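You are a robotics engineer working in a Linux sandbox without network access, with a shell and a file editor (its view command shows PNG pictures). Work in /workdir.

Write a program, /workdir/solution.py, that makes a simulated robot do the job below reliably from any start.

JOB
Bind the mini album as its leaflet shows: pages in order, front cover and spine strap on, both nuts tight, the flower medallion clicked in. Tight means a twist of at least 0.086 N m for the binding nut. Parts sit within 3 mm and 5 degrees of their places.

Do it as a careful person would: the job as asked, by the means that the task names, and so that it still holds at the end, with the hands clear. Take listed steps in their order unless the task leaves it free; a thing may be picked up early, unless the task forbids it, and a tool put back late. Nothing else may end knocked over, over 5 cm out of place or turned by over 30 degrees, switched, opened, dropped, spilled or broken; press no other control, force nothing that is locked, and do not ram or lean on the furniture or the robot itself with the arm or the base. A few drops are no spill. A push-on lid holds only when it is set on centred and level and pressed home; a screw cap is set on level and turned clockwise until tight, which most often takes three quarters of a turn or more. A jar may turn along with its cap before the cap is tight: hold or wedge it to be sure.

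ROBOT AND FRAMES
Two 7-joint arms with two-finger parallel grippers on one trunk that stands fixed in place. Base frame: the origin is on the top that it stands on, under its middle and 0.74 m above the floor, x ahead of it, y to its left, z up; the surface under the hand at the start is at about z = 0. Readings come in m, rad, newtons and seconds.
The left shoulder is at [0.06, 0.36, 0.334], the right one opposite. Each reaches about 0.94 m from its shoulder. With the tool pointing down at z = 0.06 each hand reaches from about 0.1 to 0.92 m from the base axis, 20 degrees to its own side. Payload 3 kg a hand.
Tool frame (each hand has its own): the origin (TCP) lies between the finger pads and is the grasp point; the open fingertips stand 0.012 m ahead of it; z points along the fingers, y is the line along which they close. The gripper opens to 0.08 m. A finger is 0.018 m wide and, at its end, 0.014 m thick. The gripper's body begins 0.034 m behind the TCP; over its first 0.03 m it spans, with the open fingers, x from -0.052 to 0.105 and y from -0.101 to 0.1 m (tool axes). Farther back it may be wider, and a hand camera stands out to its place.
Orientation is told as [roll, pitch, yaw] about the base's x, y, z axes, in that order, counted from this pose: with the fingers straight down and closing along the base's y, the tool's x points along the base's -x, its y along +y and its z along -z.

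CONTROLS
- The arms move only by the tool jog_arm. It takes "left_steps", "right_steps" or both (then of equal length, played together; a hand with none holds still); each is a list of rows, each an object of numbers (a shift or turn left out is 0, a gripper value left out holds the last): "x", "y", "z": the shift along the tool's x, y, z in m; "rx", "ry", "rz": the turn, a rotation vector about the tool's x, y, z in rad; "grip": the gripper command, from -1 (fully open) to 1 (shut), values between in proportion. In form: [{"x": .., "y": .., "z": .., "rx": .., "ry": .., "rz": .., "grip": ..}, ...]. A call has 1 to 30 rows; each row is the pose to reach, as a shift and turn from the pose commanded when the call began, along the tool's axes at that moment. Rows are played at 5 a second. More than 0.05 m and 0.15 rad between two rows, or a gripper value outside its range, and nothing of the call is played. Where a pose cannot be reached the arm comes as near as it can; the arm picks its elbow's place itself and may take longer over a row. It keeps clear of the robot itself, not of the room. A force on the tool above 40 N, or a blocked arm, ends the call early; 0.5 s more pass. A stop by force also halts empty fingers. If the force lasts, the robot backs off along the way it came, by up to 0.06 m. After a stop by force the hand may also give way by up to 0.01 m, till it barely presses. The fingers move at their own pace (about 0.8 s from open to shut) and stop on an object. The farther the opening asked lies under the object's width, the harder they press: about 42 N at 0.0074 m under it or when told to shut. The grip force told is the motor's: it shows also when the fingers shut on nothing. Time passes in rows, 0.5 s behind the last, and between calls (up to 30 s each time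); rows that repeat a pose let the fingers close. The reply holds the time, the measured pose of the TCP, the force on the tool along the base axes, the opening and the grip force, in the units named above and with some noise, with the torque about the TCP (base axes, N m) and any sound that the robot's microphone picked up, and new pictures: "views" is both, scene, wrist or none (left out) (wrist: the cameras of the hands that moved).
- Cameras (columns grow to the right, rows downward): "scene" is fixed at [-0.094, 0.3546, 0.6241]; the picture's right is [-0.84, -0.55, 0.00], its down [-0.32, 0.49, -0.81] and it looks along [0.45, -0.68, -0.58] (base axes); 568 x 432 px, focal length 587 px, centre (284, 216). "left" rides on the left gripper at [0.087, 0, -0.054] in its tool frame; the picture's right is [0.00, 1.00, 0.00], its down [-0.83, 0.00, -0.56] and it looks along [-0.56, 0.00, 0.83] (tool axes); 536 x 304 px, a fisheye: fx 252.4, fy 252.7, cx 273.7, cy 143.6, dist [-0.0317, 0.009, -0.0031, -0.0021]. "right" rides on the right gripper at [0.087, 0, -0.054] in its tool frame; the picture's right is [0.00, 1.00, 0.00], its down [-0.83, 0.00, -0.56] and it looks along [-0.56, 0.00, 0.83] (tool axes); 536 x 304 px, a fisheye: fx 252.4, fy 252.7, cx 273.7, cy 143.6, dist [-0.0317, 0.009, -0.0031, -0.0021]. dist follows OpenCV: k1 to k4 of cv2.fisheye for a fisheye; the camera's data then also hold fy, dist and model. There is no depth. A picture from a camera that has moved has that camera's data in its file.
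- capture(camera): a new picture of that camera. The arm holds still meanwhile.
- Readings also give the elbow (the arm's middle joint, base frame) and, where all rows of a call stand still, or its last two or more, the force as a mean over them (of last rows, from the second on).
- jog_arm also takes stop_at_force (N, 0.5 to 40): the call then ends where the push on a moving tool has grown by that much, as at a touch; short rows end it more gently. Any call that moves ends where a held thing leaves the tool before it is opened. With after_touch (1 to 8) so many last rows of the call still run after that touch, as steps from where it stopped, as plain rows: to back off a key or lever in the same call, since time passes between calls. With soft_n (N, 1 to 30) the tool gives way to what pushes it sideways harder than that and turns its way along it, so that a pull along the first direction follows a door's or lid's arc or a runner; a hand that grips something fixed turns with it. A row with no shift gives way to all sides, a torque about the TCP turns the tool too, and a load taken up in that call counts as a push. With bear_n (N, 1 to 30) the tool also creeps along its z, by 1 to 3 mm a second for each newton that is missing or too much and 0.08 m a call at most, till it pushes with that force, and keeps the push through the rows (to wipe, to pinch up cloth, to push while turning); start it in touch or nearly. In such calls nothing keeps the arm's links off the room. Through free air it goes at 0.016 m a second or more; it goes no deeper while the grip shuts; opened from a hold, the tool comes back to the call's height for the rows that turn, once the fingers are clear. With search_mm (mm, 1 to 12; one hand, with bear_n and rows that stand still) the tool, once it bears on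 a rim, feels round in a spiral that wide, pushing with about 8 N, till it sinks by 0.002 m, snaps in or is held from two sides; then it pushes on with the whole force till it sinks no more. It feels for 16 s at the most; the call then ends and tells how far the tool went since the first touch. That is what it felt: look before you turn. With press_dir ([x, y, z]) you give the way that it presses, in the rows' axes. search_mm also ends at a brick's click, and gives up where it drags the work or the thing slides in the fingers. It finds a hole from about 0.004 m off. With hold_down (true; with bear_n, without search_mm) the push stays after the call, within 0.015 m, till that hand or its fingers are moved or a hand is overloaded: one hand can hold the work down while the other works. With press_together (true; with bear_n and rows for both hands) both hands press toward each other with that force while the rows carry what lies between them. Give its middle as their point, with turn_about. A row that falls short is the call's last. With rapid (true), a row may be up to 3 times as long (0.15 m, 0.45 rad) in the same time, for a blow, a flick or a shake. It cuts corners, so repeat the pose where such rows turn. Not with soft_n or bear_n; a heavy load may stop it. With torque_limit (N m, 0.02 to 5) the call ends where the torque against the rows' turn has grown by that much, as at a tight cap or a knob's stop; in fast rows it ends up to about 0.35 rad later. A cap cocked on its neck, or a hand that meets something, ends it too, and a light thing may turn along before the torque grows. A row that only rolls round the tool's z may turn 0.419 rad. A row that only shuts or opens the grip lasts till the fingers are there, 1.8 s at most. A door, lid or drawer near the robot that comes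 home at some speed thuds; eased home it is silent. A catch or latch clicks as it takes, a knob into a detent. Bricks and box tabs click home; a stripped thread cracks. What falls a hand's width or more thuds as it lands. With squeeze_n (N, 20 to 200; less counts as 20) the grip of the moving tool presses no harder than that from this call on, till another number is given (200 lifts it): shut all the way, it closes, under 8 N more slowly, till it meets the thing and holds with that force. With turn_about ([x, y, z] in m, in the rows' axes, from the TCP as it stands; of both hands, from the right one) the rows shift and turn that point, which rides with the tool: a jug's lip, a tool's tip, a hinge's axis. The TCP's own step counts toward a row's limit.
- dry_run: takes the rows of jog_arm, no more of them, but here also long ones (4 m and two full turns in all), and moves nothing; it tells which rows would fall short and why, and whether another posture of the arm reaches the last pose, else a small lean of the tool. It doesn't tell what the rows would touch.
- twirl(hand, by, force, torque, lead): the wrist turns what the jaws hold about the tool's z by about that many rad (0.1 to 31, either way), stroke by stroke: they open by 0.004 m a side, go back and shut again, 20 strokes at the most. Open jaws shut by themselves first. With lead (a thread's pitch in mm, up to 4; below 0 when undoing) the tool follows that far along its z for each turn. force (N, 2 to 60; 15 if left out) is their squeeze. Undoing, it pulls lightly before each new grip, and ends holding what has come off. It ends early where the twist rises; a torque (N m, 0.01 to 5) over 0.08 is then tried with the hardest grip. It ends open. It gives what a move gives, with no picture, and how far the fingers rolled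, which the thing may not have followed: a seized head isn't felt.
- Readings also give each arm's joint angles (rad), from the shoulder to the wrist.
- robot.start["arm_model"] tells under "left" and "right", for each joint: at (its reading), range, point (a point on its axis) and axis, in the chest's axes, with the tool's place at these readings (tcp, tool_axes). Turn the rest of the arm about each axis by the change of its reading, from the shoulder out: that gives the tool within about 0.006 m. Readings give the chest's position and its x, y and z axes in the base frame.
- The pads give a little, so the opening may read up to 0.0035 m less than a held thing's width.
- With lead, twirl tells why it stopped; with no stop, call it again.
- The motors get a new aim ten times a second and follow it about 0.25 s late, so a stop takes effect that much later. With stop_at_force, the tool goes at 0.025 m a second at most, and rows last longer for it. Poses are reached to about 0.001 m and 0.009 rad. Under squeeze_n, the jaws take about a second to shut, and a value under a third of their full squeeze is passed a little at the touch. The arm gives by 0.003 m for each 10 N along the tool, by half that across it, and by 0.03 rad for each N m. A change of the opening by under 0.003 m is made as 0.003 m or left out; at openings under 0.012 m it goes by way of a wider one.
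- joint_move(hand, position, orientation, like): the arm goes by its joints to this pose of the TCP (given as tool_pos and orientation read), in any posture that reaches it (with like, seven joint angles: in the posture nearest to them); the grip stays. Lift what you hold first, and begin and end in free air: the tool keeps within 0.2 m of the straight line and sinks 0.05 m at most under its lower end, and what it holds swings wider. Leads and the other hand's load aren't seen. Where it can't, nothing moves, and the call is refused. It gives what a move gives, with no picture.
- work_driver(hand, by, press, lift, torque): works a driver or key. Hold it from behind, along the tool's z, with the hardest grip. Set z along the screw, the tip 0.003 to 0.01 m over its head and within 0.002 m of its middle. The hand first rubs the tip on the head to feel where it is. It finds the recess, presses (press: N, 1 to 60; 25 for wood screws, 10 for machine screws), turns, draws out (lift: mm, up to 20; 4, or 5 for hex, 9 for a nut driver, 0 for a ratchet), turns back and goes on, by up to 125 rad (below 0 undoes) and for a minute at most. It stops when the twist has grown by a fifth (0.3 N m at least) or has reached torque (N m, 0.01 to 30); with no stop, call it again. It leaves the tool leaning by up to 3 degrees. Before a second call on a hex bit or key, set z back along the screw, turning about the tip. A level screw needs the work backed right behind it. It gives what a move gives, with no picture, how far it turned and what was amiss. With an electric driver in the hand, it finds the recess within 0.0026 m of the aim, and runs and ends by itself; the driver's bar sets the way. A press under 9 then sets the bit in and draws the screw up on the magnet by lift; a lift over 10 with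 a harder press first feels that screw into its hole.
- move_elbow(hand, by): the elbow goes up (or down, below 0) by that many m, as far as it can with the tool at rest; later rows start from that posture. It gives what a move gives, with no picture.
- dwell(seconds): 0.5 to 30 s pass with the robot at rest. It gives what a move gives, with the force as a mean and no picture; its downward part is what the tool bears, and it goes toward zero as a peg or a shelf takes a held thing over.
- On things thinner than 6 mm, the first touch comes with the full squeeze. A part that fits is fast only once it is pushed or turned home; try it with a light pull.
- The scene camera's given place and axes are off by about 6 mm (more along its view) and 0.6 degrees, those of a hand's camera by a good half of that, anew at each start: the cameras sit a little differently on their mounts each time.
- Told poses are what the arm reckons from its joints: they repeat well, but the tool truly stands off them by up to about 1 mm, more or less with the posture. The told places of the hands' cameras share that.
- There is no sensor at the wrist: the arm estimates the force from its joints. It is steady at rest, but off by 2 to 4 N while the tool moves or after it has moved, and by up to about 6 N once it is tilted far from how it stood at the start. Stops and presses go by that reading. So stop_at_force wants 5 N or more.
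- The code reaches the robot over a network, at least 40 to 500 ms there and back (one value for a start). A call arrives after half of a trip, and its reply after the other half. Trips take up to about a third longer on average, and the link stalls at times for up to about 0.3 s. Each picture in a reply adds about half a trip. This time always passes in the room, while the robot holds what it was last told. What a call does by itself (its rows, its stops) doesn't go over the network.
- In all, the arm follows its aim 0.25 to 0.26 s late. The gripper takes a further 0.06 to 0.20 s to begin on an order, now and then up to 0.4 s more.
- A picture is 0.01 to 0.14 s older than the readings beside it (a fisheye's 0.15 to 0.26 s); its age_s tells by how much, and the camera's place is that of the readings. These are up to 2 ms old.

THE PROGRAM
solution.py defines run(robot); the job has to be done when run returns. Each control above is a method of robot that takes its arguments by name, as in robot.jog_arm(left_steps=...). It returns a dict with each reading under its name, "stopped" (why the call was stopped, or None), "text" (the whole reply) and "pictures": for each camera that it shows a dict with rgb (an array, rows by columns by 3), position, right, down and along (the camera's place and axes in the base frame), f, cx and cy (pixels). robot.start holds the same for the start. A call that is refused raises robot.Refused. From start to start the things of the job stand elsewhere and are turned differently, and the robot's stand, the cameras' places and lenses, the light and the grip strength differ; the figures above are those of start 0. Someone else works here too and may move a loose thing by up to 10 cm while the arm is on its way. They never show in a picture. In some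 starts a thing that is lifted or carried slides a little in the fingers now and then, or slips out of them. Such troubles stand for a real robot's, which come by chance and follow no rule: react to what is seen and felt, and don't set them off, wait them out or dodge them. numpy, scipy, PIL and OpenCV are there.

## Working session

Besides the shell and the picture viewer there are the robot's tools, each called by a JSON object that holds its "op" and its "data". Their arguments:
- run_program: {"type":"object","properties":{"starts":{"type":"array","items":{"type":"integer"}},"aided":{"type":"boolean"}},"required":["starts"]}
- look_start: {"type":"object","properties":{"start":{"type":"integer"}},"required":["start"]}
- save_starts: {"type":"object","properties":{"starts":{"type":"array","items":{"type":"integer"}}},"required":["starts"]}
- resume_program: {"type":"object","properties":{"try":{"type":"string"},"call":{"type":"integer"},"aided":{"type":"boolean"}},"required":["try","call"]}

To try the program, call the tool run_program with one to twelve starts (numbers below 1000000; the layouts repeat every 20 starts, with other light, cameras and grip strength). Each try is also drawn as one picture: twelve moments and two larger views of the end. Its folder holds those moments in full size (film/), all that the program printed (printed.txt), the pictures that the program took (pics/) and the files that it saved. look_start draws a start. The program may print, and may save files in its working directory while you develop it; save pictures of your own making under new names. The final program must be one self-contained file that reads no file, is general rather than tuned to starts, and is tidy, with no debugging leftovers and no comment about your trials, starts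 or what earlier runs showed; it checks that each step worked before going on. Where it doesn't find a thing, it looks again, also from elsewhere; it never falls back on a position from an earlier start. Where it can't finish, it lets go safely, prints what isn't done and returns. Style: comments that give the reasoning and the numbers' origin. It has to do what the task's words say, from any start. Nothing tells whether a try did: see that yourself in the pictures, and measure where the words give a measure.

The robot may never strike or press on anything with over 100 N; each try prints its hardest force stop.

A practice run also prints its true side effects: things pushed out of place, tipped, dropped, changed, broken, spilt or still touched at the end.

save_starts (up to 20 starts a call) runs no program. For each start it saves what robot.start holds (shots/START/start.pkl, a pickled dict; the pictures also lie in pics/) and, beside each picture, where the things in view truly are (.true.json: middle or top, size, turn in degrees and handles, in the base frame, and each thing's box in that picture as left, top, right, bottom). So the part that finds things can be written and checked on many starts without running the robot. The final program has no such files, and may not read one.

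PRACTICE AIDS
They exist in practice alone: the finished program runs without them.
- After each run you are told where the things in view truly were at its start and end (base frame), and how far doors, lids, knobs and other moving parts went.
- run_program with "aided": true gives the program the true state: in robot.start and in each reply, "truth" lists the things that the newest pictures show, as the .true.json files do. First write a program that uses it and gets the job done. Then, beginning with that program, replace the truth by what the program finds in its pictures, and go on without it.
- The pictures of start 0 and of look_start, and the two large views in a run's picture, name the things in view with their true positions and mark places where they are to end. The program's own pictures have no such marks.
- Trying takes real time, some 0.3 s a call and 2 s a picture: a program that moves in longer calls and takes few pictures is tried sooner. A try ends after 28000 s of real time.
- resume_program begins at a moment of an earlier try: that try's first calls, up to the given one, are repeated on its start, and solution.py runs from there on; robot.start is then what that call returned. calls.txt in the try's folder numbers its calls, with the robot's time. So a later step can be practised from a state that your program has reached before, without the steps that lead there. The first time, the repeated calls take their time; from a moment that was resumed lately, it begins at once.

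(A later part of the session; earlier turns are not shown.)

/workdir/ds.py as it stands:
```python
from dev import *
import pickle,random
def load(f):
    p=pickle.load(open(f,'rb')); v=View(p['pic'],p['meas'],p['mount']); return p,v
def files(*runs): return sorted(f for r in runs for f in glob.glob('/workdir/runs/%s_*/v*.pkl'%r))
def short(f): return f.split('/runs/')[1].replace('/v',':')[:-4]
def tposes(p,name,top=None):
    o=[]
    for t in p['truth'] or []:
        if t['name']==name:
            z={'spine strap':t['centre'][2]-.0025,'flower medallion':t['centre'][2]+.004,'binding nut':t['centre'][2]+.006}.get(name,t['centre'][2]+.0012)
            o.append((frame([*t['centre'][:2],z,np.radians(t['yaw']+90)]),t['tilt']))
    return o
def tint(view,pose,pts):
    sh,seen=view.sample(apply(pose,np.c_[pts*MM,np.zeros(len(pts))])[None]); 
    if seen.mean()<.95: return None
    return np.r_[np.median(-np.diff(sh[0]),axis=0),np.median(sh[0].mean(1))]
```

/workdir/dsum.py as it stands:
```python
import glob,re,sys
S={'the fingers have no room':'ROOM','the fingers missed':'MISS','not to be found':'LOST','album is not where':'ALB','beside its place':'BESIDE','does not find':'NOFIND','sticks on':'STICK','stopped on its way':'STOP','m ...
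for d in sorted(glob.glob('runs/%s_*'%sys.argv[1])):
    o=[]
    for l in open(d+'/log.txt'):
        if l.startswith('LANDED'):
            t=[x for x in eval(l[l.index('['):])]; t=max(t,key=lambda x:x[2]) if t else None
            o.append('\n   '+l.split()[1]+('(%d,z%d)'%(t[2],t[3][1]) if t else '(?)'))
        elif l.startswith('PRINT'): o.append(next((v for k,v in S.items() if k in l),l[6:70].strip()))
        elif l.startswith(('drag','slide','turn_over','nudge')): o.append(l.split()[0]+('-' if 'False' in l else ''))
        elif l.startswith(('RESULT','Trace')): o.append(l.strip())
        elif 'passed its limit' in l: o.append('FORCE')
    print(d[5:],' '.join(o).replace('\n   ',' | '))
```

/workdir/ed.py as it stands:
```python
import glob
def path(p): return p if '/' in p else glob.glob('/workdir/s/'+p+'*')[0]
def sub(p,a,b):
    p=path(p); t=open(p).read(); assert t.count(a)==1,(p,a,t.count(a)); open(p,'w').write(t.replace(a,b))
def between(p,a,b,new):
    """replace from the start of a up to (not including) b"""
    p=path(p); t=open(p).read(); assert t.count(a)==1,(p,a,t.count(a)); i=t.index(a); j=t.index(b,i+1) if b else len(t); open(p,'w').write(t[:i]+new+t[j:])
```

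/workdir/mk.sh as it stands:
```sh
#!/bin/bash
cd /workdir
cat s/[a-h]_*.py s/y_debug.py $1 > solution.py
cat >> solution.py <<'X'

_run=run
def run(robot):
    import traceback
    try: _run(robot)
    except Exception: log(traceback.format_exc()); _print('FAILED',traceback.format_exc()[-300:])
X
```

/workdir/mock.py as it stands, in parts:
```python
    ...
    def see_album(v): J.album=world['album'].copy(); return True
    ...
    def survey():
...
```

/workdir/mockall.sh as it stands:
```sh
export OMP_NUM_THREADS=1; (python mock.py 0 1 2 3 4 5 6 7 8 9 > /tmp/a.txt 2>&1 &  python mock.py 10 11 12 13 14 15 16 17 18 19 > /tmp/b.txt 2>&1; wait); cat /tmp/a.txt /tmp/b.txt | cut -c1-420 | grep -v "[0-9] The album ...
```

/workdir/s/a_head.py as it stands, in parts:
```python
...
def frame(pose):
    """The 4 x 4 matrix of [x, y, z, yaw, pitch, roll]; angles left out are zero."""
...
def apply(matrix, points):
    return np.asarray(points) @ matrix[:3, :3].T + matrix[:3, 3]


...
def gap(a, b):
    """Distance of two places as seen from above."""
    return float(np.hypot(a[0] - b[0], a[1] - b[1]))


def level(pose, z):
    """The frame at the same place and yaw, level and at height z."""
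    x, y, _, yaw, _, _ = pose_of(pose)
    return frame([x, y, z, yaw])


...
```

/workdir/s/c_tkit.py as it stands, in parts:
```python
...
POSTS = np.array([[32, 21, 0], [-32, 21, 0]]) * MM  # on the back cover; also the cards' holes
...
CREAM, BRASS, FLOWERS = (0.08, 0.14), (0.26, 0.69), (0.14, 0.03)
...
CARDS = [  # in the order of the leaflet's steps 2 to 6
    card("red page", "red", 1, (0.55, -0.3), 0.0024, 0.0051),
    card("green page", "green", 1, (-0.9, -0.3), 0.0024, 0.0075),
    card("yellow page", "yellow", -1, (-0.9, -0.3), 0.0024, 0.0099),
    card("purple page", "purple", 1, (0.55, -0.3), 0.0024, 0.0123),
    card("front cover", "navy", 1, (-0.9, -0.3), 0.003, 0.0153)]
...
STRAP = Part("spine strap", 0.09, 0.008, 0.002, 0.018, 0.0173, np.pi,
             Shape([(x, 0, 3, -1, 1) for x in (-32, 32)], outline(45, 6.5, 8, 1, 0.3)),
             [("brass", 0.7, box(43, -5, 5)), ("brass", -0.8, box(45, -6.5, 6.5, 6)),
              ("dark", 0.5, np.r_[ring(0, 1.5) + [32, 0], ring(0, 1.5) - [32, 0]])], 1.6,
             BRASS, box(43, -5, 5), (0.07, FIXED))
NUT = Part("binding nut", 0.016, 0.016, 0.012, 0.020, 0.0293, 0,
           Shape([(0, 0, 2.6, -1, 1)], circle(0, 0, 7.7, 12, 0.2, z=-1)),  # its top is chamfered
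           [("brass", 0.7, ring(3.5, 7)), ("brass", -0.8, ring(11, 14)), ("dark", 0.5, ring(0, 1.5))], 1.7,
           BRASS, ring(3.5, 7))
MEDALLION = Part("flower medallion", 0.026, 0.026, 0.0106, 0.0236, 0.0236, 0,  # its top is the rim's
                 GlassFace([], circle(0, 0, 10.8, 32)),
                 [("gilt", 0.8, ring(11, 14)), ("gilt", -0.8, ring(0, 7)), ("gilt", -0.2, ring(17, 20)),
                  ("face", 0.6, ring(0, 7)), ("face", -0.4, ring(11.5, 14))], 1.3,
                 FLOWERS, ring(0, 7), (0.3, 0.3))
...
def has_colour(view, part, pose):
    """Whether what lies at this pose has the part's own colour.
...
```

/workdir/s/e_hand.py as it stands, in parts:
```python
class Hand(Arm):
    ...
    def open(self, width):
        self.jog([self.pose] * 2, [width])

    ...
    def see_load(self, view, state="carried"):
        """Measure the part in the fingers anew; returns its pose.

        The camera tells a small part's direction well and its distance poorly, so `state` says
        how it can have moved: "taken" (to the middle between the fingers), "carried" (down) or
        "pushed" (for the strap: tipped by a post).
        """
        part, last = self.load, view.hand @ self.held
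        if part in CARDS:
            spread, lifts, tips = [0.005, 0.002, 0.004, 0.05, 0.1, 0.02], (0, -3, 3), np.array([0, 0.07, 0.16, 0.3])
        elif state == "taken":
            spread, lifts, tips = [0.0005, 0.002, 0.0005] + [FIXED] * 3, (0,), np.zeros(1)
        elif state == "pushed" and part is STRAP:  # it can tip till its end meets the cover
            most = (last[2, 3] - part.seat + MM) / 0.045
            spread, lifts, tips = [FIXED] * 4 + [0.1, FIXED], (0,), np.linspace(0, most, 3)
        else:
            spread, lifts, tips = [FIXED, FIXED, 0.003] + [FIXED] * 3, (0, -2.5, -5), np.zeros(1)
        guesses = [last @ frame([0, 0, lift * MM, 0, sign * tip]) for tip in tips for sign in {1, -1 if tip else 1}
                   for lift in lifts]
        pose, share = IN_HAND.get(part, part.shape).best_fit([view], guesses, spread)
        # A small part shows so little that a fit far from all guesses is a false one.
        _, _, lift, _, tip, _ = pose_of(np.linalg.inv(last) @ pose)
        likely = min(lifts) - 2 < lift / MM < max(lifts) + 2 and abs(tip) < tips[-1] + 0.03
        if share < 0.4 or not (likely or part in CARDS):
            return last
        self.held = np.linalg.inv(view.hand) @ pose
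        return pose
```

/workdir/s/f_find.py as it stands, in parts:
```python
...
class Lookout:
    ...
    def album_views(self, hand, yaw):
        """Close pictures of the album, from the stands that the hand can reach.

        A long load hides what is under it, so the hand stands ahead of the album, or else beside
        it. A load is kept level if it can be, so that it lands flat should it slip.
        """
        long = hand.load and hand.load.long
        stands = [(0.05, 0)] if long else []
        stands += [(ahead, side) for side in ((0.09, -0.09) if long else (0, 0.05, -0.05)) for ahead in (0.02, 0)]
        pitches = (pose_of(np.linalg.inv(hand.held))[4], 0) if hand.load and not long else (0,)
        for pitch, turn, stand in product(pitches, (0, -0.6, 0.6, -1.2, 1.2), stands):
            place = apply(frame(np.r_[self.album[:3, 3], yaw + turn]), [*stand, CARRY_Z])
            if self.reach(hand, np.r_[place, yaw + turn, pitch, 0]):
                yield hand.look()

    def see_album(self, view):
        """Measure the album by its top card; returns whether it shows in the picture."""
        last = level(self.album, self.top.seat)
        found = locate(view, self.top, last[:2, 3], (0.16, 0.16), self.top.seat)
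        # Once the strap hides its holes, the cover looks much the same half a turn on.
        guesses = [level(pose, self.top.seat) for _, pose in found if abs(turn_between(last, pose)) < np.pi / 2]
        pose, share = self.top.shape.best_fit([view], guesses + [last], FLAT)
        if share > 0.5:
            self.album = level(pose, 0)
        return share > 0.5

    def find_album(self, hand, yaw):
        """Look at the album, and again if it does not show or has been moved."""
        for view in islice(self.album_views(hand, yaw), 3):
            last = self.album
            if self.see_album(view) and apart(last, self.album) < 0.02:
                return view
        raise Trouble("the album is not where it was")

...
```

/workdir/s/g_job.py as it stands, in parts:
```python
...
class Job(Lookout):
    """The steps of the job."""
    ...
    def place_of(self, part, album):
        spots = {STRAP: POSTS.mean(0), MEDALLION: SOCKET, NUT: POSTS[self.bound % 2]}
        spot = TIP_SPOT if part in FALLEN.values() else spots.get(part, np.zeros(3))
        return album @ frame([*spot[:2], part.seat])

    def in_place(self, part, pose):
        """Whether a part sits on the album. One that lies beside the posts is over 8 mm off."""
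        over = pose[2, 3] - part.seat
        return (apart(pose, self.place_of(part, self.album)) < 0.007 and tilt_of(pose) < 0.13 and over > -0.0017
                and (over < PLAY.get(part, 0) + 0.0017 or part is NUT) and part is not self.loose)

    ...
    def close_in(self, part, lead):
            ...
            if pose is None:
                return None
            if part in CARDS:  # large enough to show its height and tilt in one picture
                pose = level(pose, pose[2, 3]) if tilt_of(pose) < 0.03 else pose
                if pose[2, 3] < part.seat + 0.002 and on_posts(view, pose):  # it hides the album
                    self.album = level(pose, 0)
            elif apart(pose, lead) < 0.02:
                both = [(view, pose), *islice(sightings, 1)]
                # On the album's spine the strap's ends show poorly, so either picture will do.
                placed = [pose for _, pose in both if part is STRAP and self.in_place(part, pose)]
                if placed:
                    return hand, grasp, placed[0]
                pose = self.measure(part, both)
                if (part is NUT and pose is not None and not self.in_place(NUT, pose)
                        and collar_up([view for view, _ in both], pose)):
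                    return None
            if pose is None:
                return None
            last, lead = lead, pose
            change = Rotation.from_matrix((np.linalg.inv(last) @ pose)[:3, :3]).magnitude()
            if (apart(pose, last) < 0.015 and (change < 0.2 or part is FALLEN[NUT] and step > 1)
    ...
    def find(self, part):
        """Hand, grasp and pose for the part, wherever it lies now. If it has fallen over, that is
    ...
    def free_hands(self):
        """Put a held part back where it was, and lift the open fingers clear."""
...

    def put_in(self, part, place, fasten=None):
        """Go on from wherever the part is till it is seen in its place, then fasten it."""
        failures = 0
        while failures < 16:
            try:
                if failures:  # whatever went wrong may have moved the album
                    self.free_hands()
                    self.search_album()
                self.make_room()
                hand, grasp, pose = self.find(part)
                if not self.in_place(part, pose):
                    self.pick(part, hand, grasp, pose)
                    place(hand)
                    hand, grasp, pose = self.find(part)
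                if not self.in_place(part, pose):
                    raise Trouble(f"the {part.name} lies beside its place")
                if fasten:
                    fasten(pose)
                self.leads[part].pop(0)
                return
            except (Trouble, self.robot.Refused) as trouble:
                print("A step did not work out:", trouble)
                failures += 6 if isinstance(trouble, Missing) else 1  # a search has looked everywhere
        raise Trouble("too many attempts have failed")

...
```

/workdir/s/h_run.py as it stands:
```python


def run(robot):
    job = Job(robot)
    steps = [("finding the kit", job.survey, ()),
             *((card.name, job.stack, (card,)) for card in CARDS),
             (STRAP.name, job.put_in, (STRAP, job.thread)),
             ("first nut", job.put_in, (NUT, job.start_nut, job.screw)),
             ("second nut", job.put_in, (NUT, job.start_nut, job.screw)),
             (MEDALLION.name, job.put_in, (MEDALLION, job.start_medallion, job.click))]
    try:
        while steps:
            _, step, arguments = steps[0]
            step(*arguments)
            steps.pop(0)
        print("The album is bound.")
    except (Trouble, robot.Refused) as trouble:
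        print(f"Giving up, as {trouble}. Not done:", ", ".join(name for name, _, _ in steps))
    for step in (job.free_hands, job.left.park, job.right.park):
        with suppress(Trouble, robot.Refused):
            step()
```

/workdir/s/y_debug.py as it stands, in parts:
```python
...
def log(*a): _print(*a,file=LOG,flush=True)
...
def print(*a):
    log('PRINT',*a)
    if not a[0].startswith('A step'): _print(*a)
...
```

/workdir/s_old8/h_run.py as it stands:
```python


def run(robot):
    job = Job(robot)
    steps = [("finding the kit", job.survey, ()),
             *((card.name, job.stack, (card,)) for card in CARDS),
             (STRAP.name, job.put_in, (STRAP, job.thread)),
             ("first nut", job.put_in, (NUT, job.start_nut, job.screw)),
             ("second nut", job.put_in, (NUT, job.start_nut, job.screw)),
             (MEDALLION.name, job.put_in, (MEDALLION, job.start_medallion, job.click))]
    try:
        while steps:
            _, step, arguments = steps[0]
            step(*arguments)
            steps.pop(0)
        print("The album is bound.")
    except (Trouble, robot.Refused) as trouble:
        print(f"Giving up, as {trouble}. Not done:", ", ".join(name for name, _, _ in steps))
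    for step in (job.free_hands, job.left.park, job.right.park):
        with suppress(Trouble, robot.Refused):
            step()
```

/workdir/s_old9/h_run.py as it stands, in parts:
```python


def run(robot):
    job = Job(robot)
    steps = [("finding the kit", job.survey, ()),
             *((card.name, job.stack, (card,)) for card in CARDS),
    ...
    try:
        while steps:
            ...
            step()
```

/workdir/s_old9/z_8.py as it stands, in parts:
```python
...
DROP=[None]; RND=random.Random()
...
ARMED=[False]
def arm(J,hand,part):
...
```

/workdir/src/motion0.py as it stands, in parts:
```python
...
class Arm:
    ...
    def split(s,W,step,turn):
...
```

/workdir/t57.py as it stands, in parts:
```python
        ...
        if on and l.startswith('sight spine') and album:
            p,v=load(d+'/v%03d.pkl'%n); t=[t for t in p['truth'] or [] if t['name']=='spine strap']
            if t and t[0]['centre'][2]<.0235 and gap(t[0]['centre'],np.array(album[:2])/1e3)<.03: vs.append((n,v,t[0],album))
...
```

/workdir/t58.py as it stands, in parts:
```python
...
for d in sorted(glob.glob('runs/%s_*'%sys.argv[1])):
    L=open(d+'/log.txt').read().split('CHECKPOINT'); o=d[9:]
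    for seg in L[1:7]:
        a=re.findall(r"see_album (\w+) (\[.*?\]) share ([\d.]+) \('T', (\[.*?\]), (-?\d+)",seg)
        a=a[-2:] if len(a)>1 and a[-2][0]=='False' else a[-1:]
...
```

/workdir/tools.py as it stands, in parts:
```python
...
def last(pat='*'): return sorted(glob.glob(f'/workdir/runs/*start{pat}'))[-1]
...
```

```bash
cd /workdir && cat > /tmp/e.py <<'X'
from ed import *
sub('f_find','''        A long load hides what is under it, so the hand stands ahead of the album, or else beside
        it. A load is kept level if it can be, so that it lands flat should it slip.
        """
        long = hand.load and hand.load.long
        stands = [(0.05, 0)] if long else []
''','''        A load hides what is under it: a card is held ahead of the album and the strap over its
        spine, or else beside it. A load is kept level if it can be, to land flat should it slip.
        """
        long = hand.load and hand.load.long
        middle = apply(self.album, POSTS.mean(0) * (hand.load is STRAP))
        stands = [(0.05 if hand.load in CARDS else 0.02, 0)] if long else []
''')
sub('f_find','''frame(np.r_[self.album[:3, 3], yaw + turn]), [*stand''','''frame(np.r_[middle, yaw + turn]), [*stand''')
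sub('f_find','''        middle = apply(self.album, POSTS.mean(0) * (hand.load is STRAP))
''','')
sub('f_find','''            place = apply(frame(np.r_[middle''','''            middle = apply(self.album, POSTS.mean(0) * (hand.load is STRAP))
            place = apply(frame(np.r_[middle''')
sub('f_find','''    def see_album(self, view):
        """Measure the album by its top card; returns whether it shows in the picture."""''','''    def see_album(self, view, least=0.5):
        """Measure the album by its top card; returns whether this share of its features shows."""''')
sub('f_find','''        if share > 0.5:
            self.album = level(pose, 0)
        return share > 0.5''','''        if share > least:
            self.album = level(pose, 0)
        return share > least''')
sub('f_find','''            last = self.album
            if self.see_album(view) and apart''','''            last, least = self.album, 0.4 if hand.load in CARDS else 0.5  # a card hides a third of it
            if self.see_album(view, least) and apart''')
sub('g_job','''                # On the album's spine the strap's ends show poorly, so either picture will do.
                placed = [pose for _, pose in both if part is STRAP and self.in_place(part, pose)]
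                if placed:
                    return hand, grasp, placed[0]
''','')
sub('g_job','''                    hand, grasp, pose = self.find(part)
                if not self.in_place(part, pose):
                    raise''','''                    pose = self.look_back(hand, part)
                if not self.in_place(part, pose):
                    raise''')
sub('g_job','''    def put_in(self, part''','''    def look_back(self, hand, part):
        """The pose of a part that the hand has just put in.

        Among the parallel edges of the spine, pictures tell the strap's height poorly. That was
        measured in the fingers, so here it only has to show in its place.
        """
        if part is STRAP:
            view = self.find_album(hand, hand.pose[3])
            if has_colour(view, STRAP, self.place_of(STRAP, self.album)):
                return self.place_of(STRAP, self.album)
        return self.find(part)[2]

    def put_in(self, part''')
sub('e_hand','''        # A small part shows so little''','''        if part is MEDALLION and state == "taken":  # its seeming size is no guide to its distance
            ray = last[:3, 3] - view.place
            pose[:3, 3] -= ray * (ray @ (pose - last)[:3, 3]) / (ray @ ray)
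        # A small part shows so little''')
X
PYTHONPATH=. python /tmp/e.py; cat > t59.py <<'X'
from ds import *
import sys
for d in sorted(sum((glob.glob('runs/%s_*'%r) for r in sys.argv[1:]),[])):
    n=0; st=''; o={}
    for l in open(d+'/log.txt'):
        if l.startswith('CHECKPOINT'): st=l.split()[1]
        if l.startswith('  v'): n=int(l[3:6])
        if st in('front','strap') and l.startswith('see_album') and 'False' not in l and len(o.get(st,[]))<2:
            a=eval(l[l.index('['):l.index(']')+1]); p,v=load(d+'/v%03d.pkl'%n)
            t=tint(v,frame([a[0]/1e3,a[1]/1e3,0,a[2]/1e3])@frame([0,.021,STRAP.seat]),STRAP.field)
            if t is not None: o.setdefault(st,[]).append(round(gap(t,BRASS),2))
    print(d[5:],o)
X
python t59.py 055 047 045; python -c "
import cv2;i=cv2.imread('runs/055_start313/film.png');print(i.shape)"
```

```text
045_start100 {}
045_start101 {'front': [0.59, 0.49], 'strap': [0.04, 0.03]}
045_start102 {'front': [0.48], 'strap': [0.08, 0.03]}
045_start103 {'front': [0.57, 0.51], 'strap': [0.05, 0.07]}
045_start107 {'front': [0.59, 0.5], 'strap': [0.06, 0.01]}
045_start108 {'front': [0.5], 'strap': [0.03, 0.04]}
045_start109 {}
045_start111 {'front': [0.51], 'strap': [0.06, 0.09]}
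045_start113 {'front': [0.51], 'strap': [0.06, 0.07]}
045_start114 {'front': [0.51, 0.53], 'strap': [0.01, 0.03]}
045_start117 {'front': [0.52, 0.59], 'strap': [0.03, 0.01]}
045_start119 {}
047_start100 {'front': [0.59], 'strap': [0.04, 0.04]}
047_start108 {'front': [0.5], 'strap': [0.04, 0.02]}
047_start109 {'front': [0.54], 'strap': [0.02, 0.02]}
047_start111 {}
047_start114 {'front': [0.53], 'strap': [0.01, 0.04]}
047_start119 {'front': [0.55], 'strap': [0.51, 0.52]}
055_start301 {'front': [0.6, 0.5], 'strap': [0.0, 0.04]}
055_start302 {'front': [0.57], 'strap': [0.04, 0.02]}
055_start303 {'front': [0.57], 'strap': [0.05, 0.07]}
055_start305 {'front': [0.51, 0.04], 'strap': [0.02, 0.05]}
055_start306 {'front': [0.54], 'strap': [0.03, 0.01]}
055_start307 {'front': [0.58], 'strap': [0.06, 0.01]}
055_start310 {'front': [0.58], 'strap': [0.07, 0.03]}
055_start312 {'strap': [0.02, 0.07]}
055_start313 {'front': [0.51], 'strap': [0.01, 0.06]}
055_start315 {'front': [0.6], 'strap': [0.05, 0.07]}
055_start316 {'front': [0.57, 0.04], 'strap': [0.04, 0.06]}
055_start318 {'front': [0.49], 'strap': [0.06, 0.0]}
(1000, 1280, 3)
```

View /workdir/runs/055_start313/film.png

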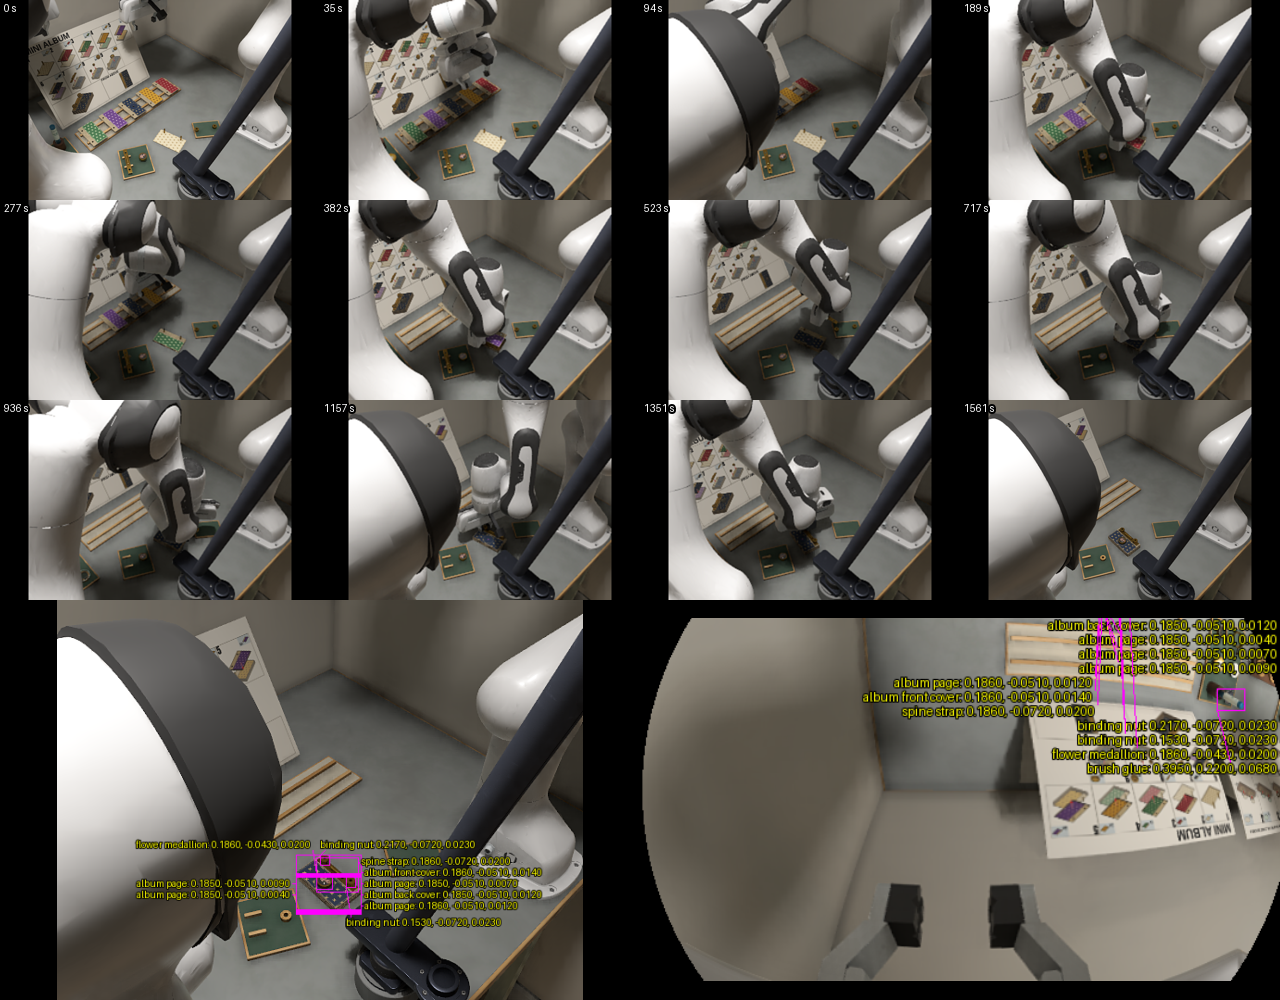

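```bash
cd /workdir && cat s/y_drop.txt > s/z_8.py && cat >> s/z_8.py <<'X'

def run(robot):
    RND.seed(repr(robot.start['left_tool_pos'])+repr(robot.start['pictures']['scene']['f'])+'b')
    J=Job(robot); J.survey()
    def step(part,place,fasten=None):
        todo=[1]
        def pl(hand):
            if todo: todo.pop(); arm(J,hand,hand.load)
            try: place(hand)
            finally: DROP[0]=None; ARMED[0]=False
        try: J.put_in(part,pl,fasten); return True
        except Trouble: log('RESULT',part.name,'FAILED'); J.free_hands()
    def count(pose): J.bound+=1
    for card in CARDS:
        def note(pose): J.album,J.top=level(pose,0),card
        if not step(card,J.thread,note): return
    step(STRAP,J.thread) and step(NUT,J.start_nut,count) and step(NUT,J.start_nut,count) and step(MEDALLION,J.start_medallion,J.click)
    J.free_hands()
X
sed -i "s/S={'the fingers have no room'/S={'fallen over':'FLIP','room round the fallen':'FROOM','missed the fallen':'FMISS','the fingers have no room'/" dsum.py
./mk.sh s/z_8.py; bash mockall.sh | cut -c1-200
```

```text
Traceback (most recent call last):
  File "/workdir/mock.py", line 113, in <module>
    for s in map(int,sys.argv[1:]): print(play(s),flush=True)
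                                          ~~~~^^^
  File "/workdir/mock.py", line 108, in play
    try: run(J.robot)
         ~~~^^^^^^^^^
  File "<string>", line 14, in run
  File "<string>", line 490, in stack
  File "<string>", line 413, in put_in
  File "<string>", line 468, in thread
  File "<string>", line 447, in insert
  File "<string>", line 196, in find_album
TypeError: make.<locals>.see_album() takes 1 positional argument but 2 were given
Traceback (most recent call last):
  File "/workdir/mock.py", line 113, in <module>
    for s in map(int,sys.argv[1:]): print(play(s),flush=True)
                                          ~~~~^^^
  File "/workdir/mock.py", line 108, in play
    try: run(J.robot)
         ~~~^^^^^^^^^
  File "<string>", line 14, in run
  File "<string>", line 490, in stack
  File "<string>", line 413, in put_in
  File "<string>", line 468, in thread
  File "<string>", line 447, in insert
  File "<string>", line 196, in find_album
TypeError: make.<locals>.see_album() takes 1 positional argument but 2 were given
```

```bash
cd /workdir && cat mock.py && cat mockall.sh && wc -l s/*
```

```text
"""offline run of the job's logic with perfect motion and sight; checks routes exist"""
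from t23 import *
import sys,copy
exec(open('s/h_run.py').read())
STAT={}
DRIFT=float(os.environ.get('DRIFT',0))
def drifted(h,pose,q):
    d=DRIFT*(1 if abs(q[1])<.25 else .3); wanted,free=frame(pose)[:3,:3]@TOOL_AXES,[0,1,3,4,5,6]; j=q.copy()
    for k in range(40):
        step3=np.clip(d-j[2],-.1,.1); j[2]+=step3; j[0]-=step3
        tcp,tool,axes,piv=h.forward(j); miss=np.r_[pose[:3]-tcp,Rotation.from_matrix(wanted@tool.T).as_rotvec()]
        if np.linalg.norm(miss)<.002 and step3==0: return j if np.all((j>h.limits[:,0])&(j<h.limits[:,1])) else q
        Jc=np.c_[np.cross(axes,tcp-piv),axes].T[:,free]; st=np.linalg.solve(Jc.T@Jc+1e-4*np.eye(6),Jc.T@miss); j[free]+=st*min(1,.3/abs(st).max())
    return q
def make(s,rng=None,moved=None):
    J=layout(s); W={p:[x.copy() for x in l] for p,l in J.leads.items()}; notes=[]; world=dict(album=J.album.copy(),turns=0)
    if moved: moved(W,world,J)
    robot=J.robot; robot.Refused=KeyError; robot.jog_arm=robot.joint_move=robot.move_elbow=None
    for h in J.hands: h.reading=copy.deepcopy({k:v for k,v in robot.start.items() if k!='pictures'}); h.reading.update(stopped=None,text='snap'*0); h.worst=0
    def drive(h,control,goal,**a):
        q=h.posture(np.array(goal)); r=h.reading; S=h.side+'_'
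        if q is None: notes.append('NOIK%s'%np.round(goal,2)); q=np.array(h.read('joint angles'))
        if DRIFT and 'like' not in a and goal[2]<.135: q=drifted(h,np.array(goal),q)
        r[S+'joint angles']=q; r[S+'tool_pos']=np.array(goal[:3]); r[S+'orientation']=wrap(np.array(goal[:2:-1])); h.pose=np.array(goal,float)
        STAT['elbow']=min(STAT.get('elbow',0),h.forward(q)[3][3,1])
        r[S+'contact_force']=[0,0,10*(goal[2]<.03)]
        if a.get('stop_at_force')==32: h.snapped=True
        for row in a.get(S+'steps',[]):
            if 'grip' in row:
                o=(1-row['grip'])*.04; r[S+'opening'],r[S+'finger_force']=o,0
                if o==0:
                    for p,l in W.items():
                        for x in l:
                            if gap(x[:2,3],goal)<.01 and abs(x[2,3]-goal[2])<.016 and (p is not FRONT and p not in CARDS or x[2,3]>.018 or gap(x[:2,3],world['album'][:2,3])>.02): r[S+'opening'],r[S+'finger_force']=p.width-MM,20; h.got=x
        return True
    for h in J.hands:
        h.drive=lambda c,g,h=h,**a: drive(h,c,g,**a); h.clear=lambda p:True
        h.look=lambda h=h: types.SimpleNamespace(hand=frame(h.pose),place=h.pose[:3]+[0,0,.05])
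        h.see_load=lambda v,st=None,h=h: frame(h.pose)@h.held
        def let_go(z,h=h):
            p=h.load; Hand.let_go(h,z); h.got[:]=J.leads[p][0]; world['turns']=0
        h.let_go=let_go
        def travel(goal,opening=None,h=h):
            a=h.pose.copy(); r=Arm.travel(h,goal,opening)
            if not r and h.can(goal): notes.append('noroute %s %s>%s'%(h.side[0],np.round(a[:5],2).tolist(),np.round(goal[:5],2).tolist()))
            return r
        h.travel=travel
        def glide(goal,o,h=h):
            a=h.pose.copy(); r=Arm.glide(h,goal,o)
            if r and max(a[2],goal[2])>.13: notes.append('highglide %s %s>%s'%(h.side[0],np.round(a[:5],2).tolist(),np.round(goal[:5],2).tolist()))
            return r
        h.glide=glide
        def swing(goal,o,h=h):
            a=h.pose.copy(); r=Arm.swing(h,goal,o)
            if r and h.load: notes.append('loadswing %s %s %s>%s'%(h.side[0],h.load.name,np.round(a[:5],2).tolist(),np.round(goal[:5],2).tolist()))
            return r
        h.swing=swing
    def sight(view,part,lead):
        c=[x for x in W[part] if apart(x,lead)<.15 and J.is_loose(view,part,x)]
        return min(c,key=lambda x:apart(x,lead)).copy() if c else None
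    J.sight=sight; Job.close_in.__globals__['collar_up']=lambda v,p:False; Job.close_in.__globals__['on_posts']=lambda v,p:False; J.measure=lambda part,s: s[0][1] if len(s)>1 else None
    def see_album(v): J.album=world['album'].copy(); return True
    J.see_album=see_album
    J.scan=lambda views,part,z:[(2,views[0],x.copy()) for x in W[part]]
    def slide(goal):
        sv=J.see_album; first=[1]
        def sa(v):
            if first: first.pop(); sv(v)
            return True
        J.see_album=sa
        try: Job.slide(J,goal)
        finally: J.see_album=sv
        D=J.album@np.linalg.inv(world['album']); notes.append('slide %s'%np.round(pose_of(J.album)-pose_of(world['album']),2)[[0,1,3]].tolist())
        for l in W.values():
            for x in l:
                if apart(x,world['album'])<.045: x[:]=D@x
        world['album']=J.album.copy()
    J.slide=slide
    def see_swing(v):
        world['turns']+=1
        if world['turns']>3:
            for x in W[NUT]:
                if gap(x[:2,3],v.place)<.005: x[2,3]=NUT.seat
            return -.35*(world['turns']%2==0)
        return 0
    J.see_swing=see_swing
    def survey():
        rows=[h.row for h in J.hands]
        for h in J.hands: h.row=None
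        for h in J.hands: h.park() or notes.append('nopark')
        n=len(list(J.look_round(J.left,LEFT_VIEWS)))
        for h in J.hands: h.row=rows[0]
        J.viewpoints[J.right]=np.add(RIGHT_VIEWS,[0,J.leads[CARDS[0]][0][1,3],0,0,0])
        m=len(list(J.look_round(J.right,J.viewpoints[J.right])))
        if (n,m)!=(7,4): notes.append('views %d %d'%(n,m))
    J.survey=survey
    return J,notes
def play(s,moved=None):
    global Job,print
    J,notes=make(s,moved=moved); STAT.clear(); t=time.time(); G=run.__globals__; assert G is Job.put_in.__globals__ or 1
    import builtins
    Job.put_in.__globals__['print']=G['print']=lambda *a: notes.append(' '.join(map(str,a)))
    JJ=Job
    class F:
        slide=JJ.slide
        def __new__(c,r): return J
    G['Job']=F
    try: run(J.robot)
    finally: G['Job']=JJ; Job.put_in.__globals__['print']=G['print']=builtins.print
    if not all(h.pose[2]>.45 for h in J.hands): notes.append('NOT PARKED')
    return 'L%d %.0fs elbow %.3f '%(s,time.time()-t,STAT['elbow'])+' | '.join(dict.fromkeys(notes))
if __name__=='__main__':
    for s in map(int,sys.argv[1:]): print(play(s),flush=True)
export OMP_NUM_THREADS=1; (python mock.py 0 1 2 3 4 5 6 7 8 9 > /tmp/a.txt 2>&1 &  python mock.py 10 11 12 13 14 15 16 17 18 19 > /tmp/b.txt 2>&1; wait); cat /tmp/a.txt /tmp/b.txt | cut -c1-420 | grep -v "[0-9] The album is bound"
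    77 s/a_head.py
    49 s/b_view.py
   198 s/c_shapes.py
   234 s/c_tkit.py
   261 s/d_motion.py
   121 s/e_hand.py
   208 s/f_find.py
   599 s/g_job.py
    21 s/h_run.py
    95 s/y_debug.py
    24 s/y_drop.txt
     0 s/z_0.py
    12 s/z_1.py
     8 s/z_2.py
    15 s/z_3.py
    48 s/z_4.py
    27 s/z_5.py
    19 s/z_6.py
    53 s/z_7.py
    42 s/z_8.py
    42 s/z_9.py
  2153 total
```

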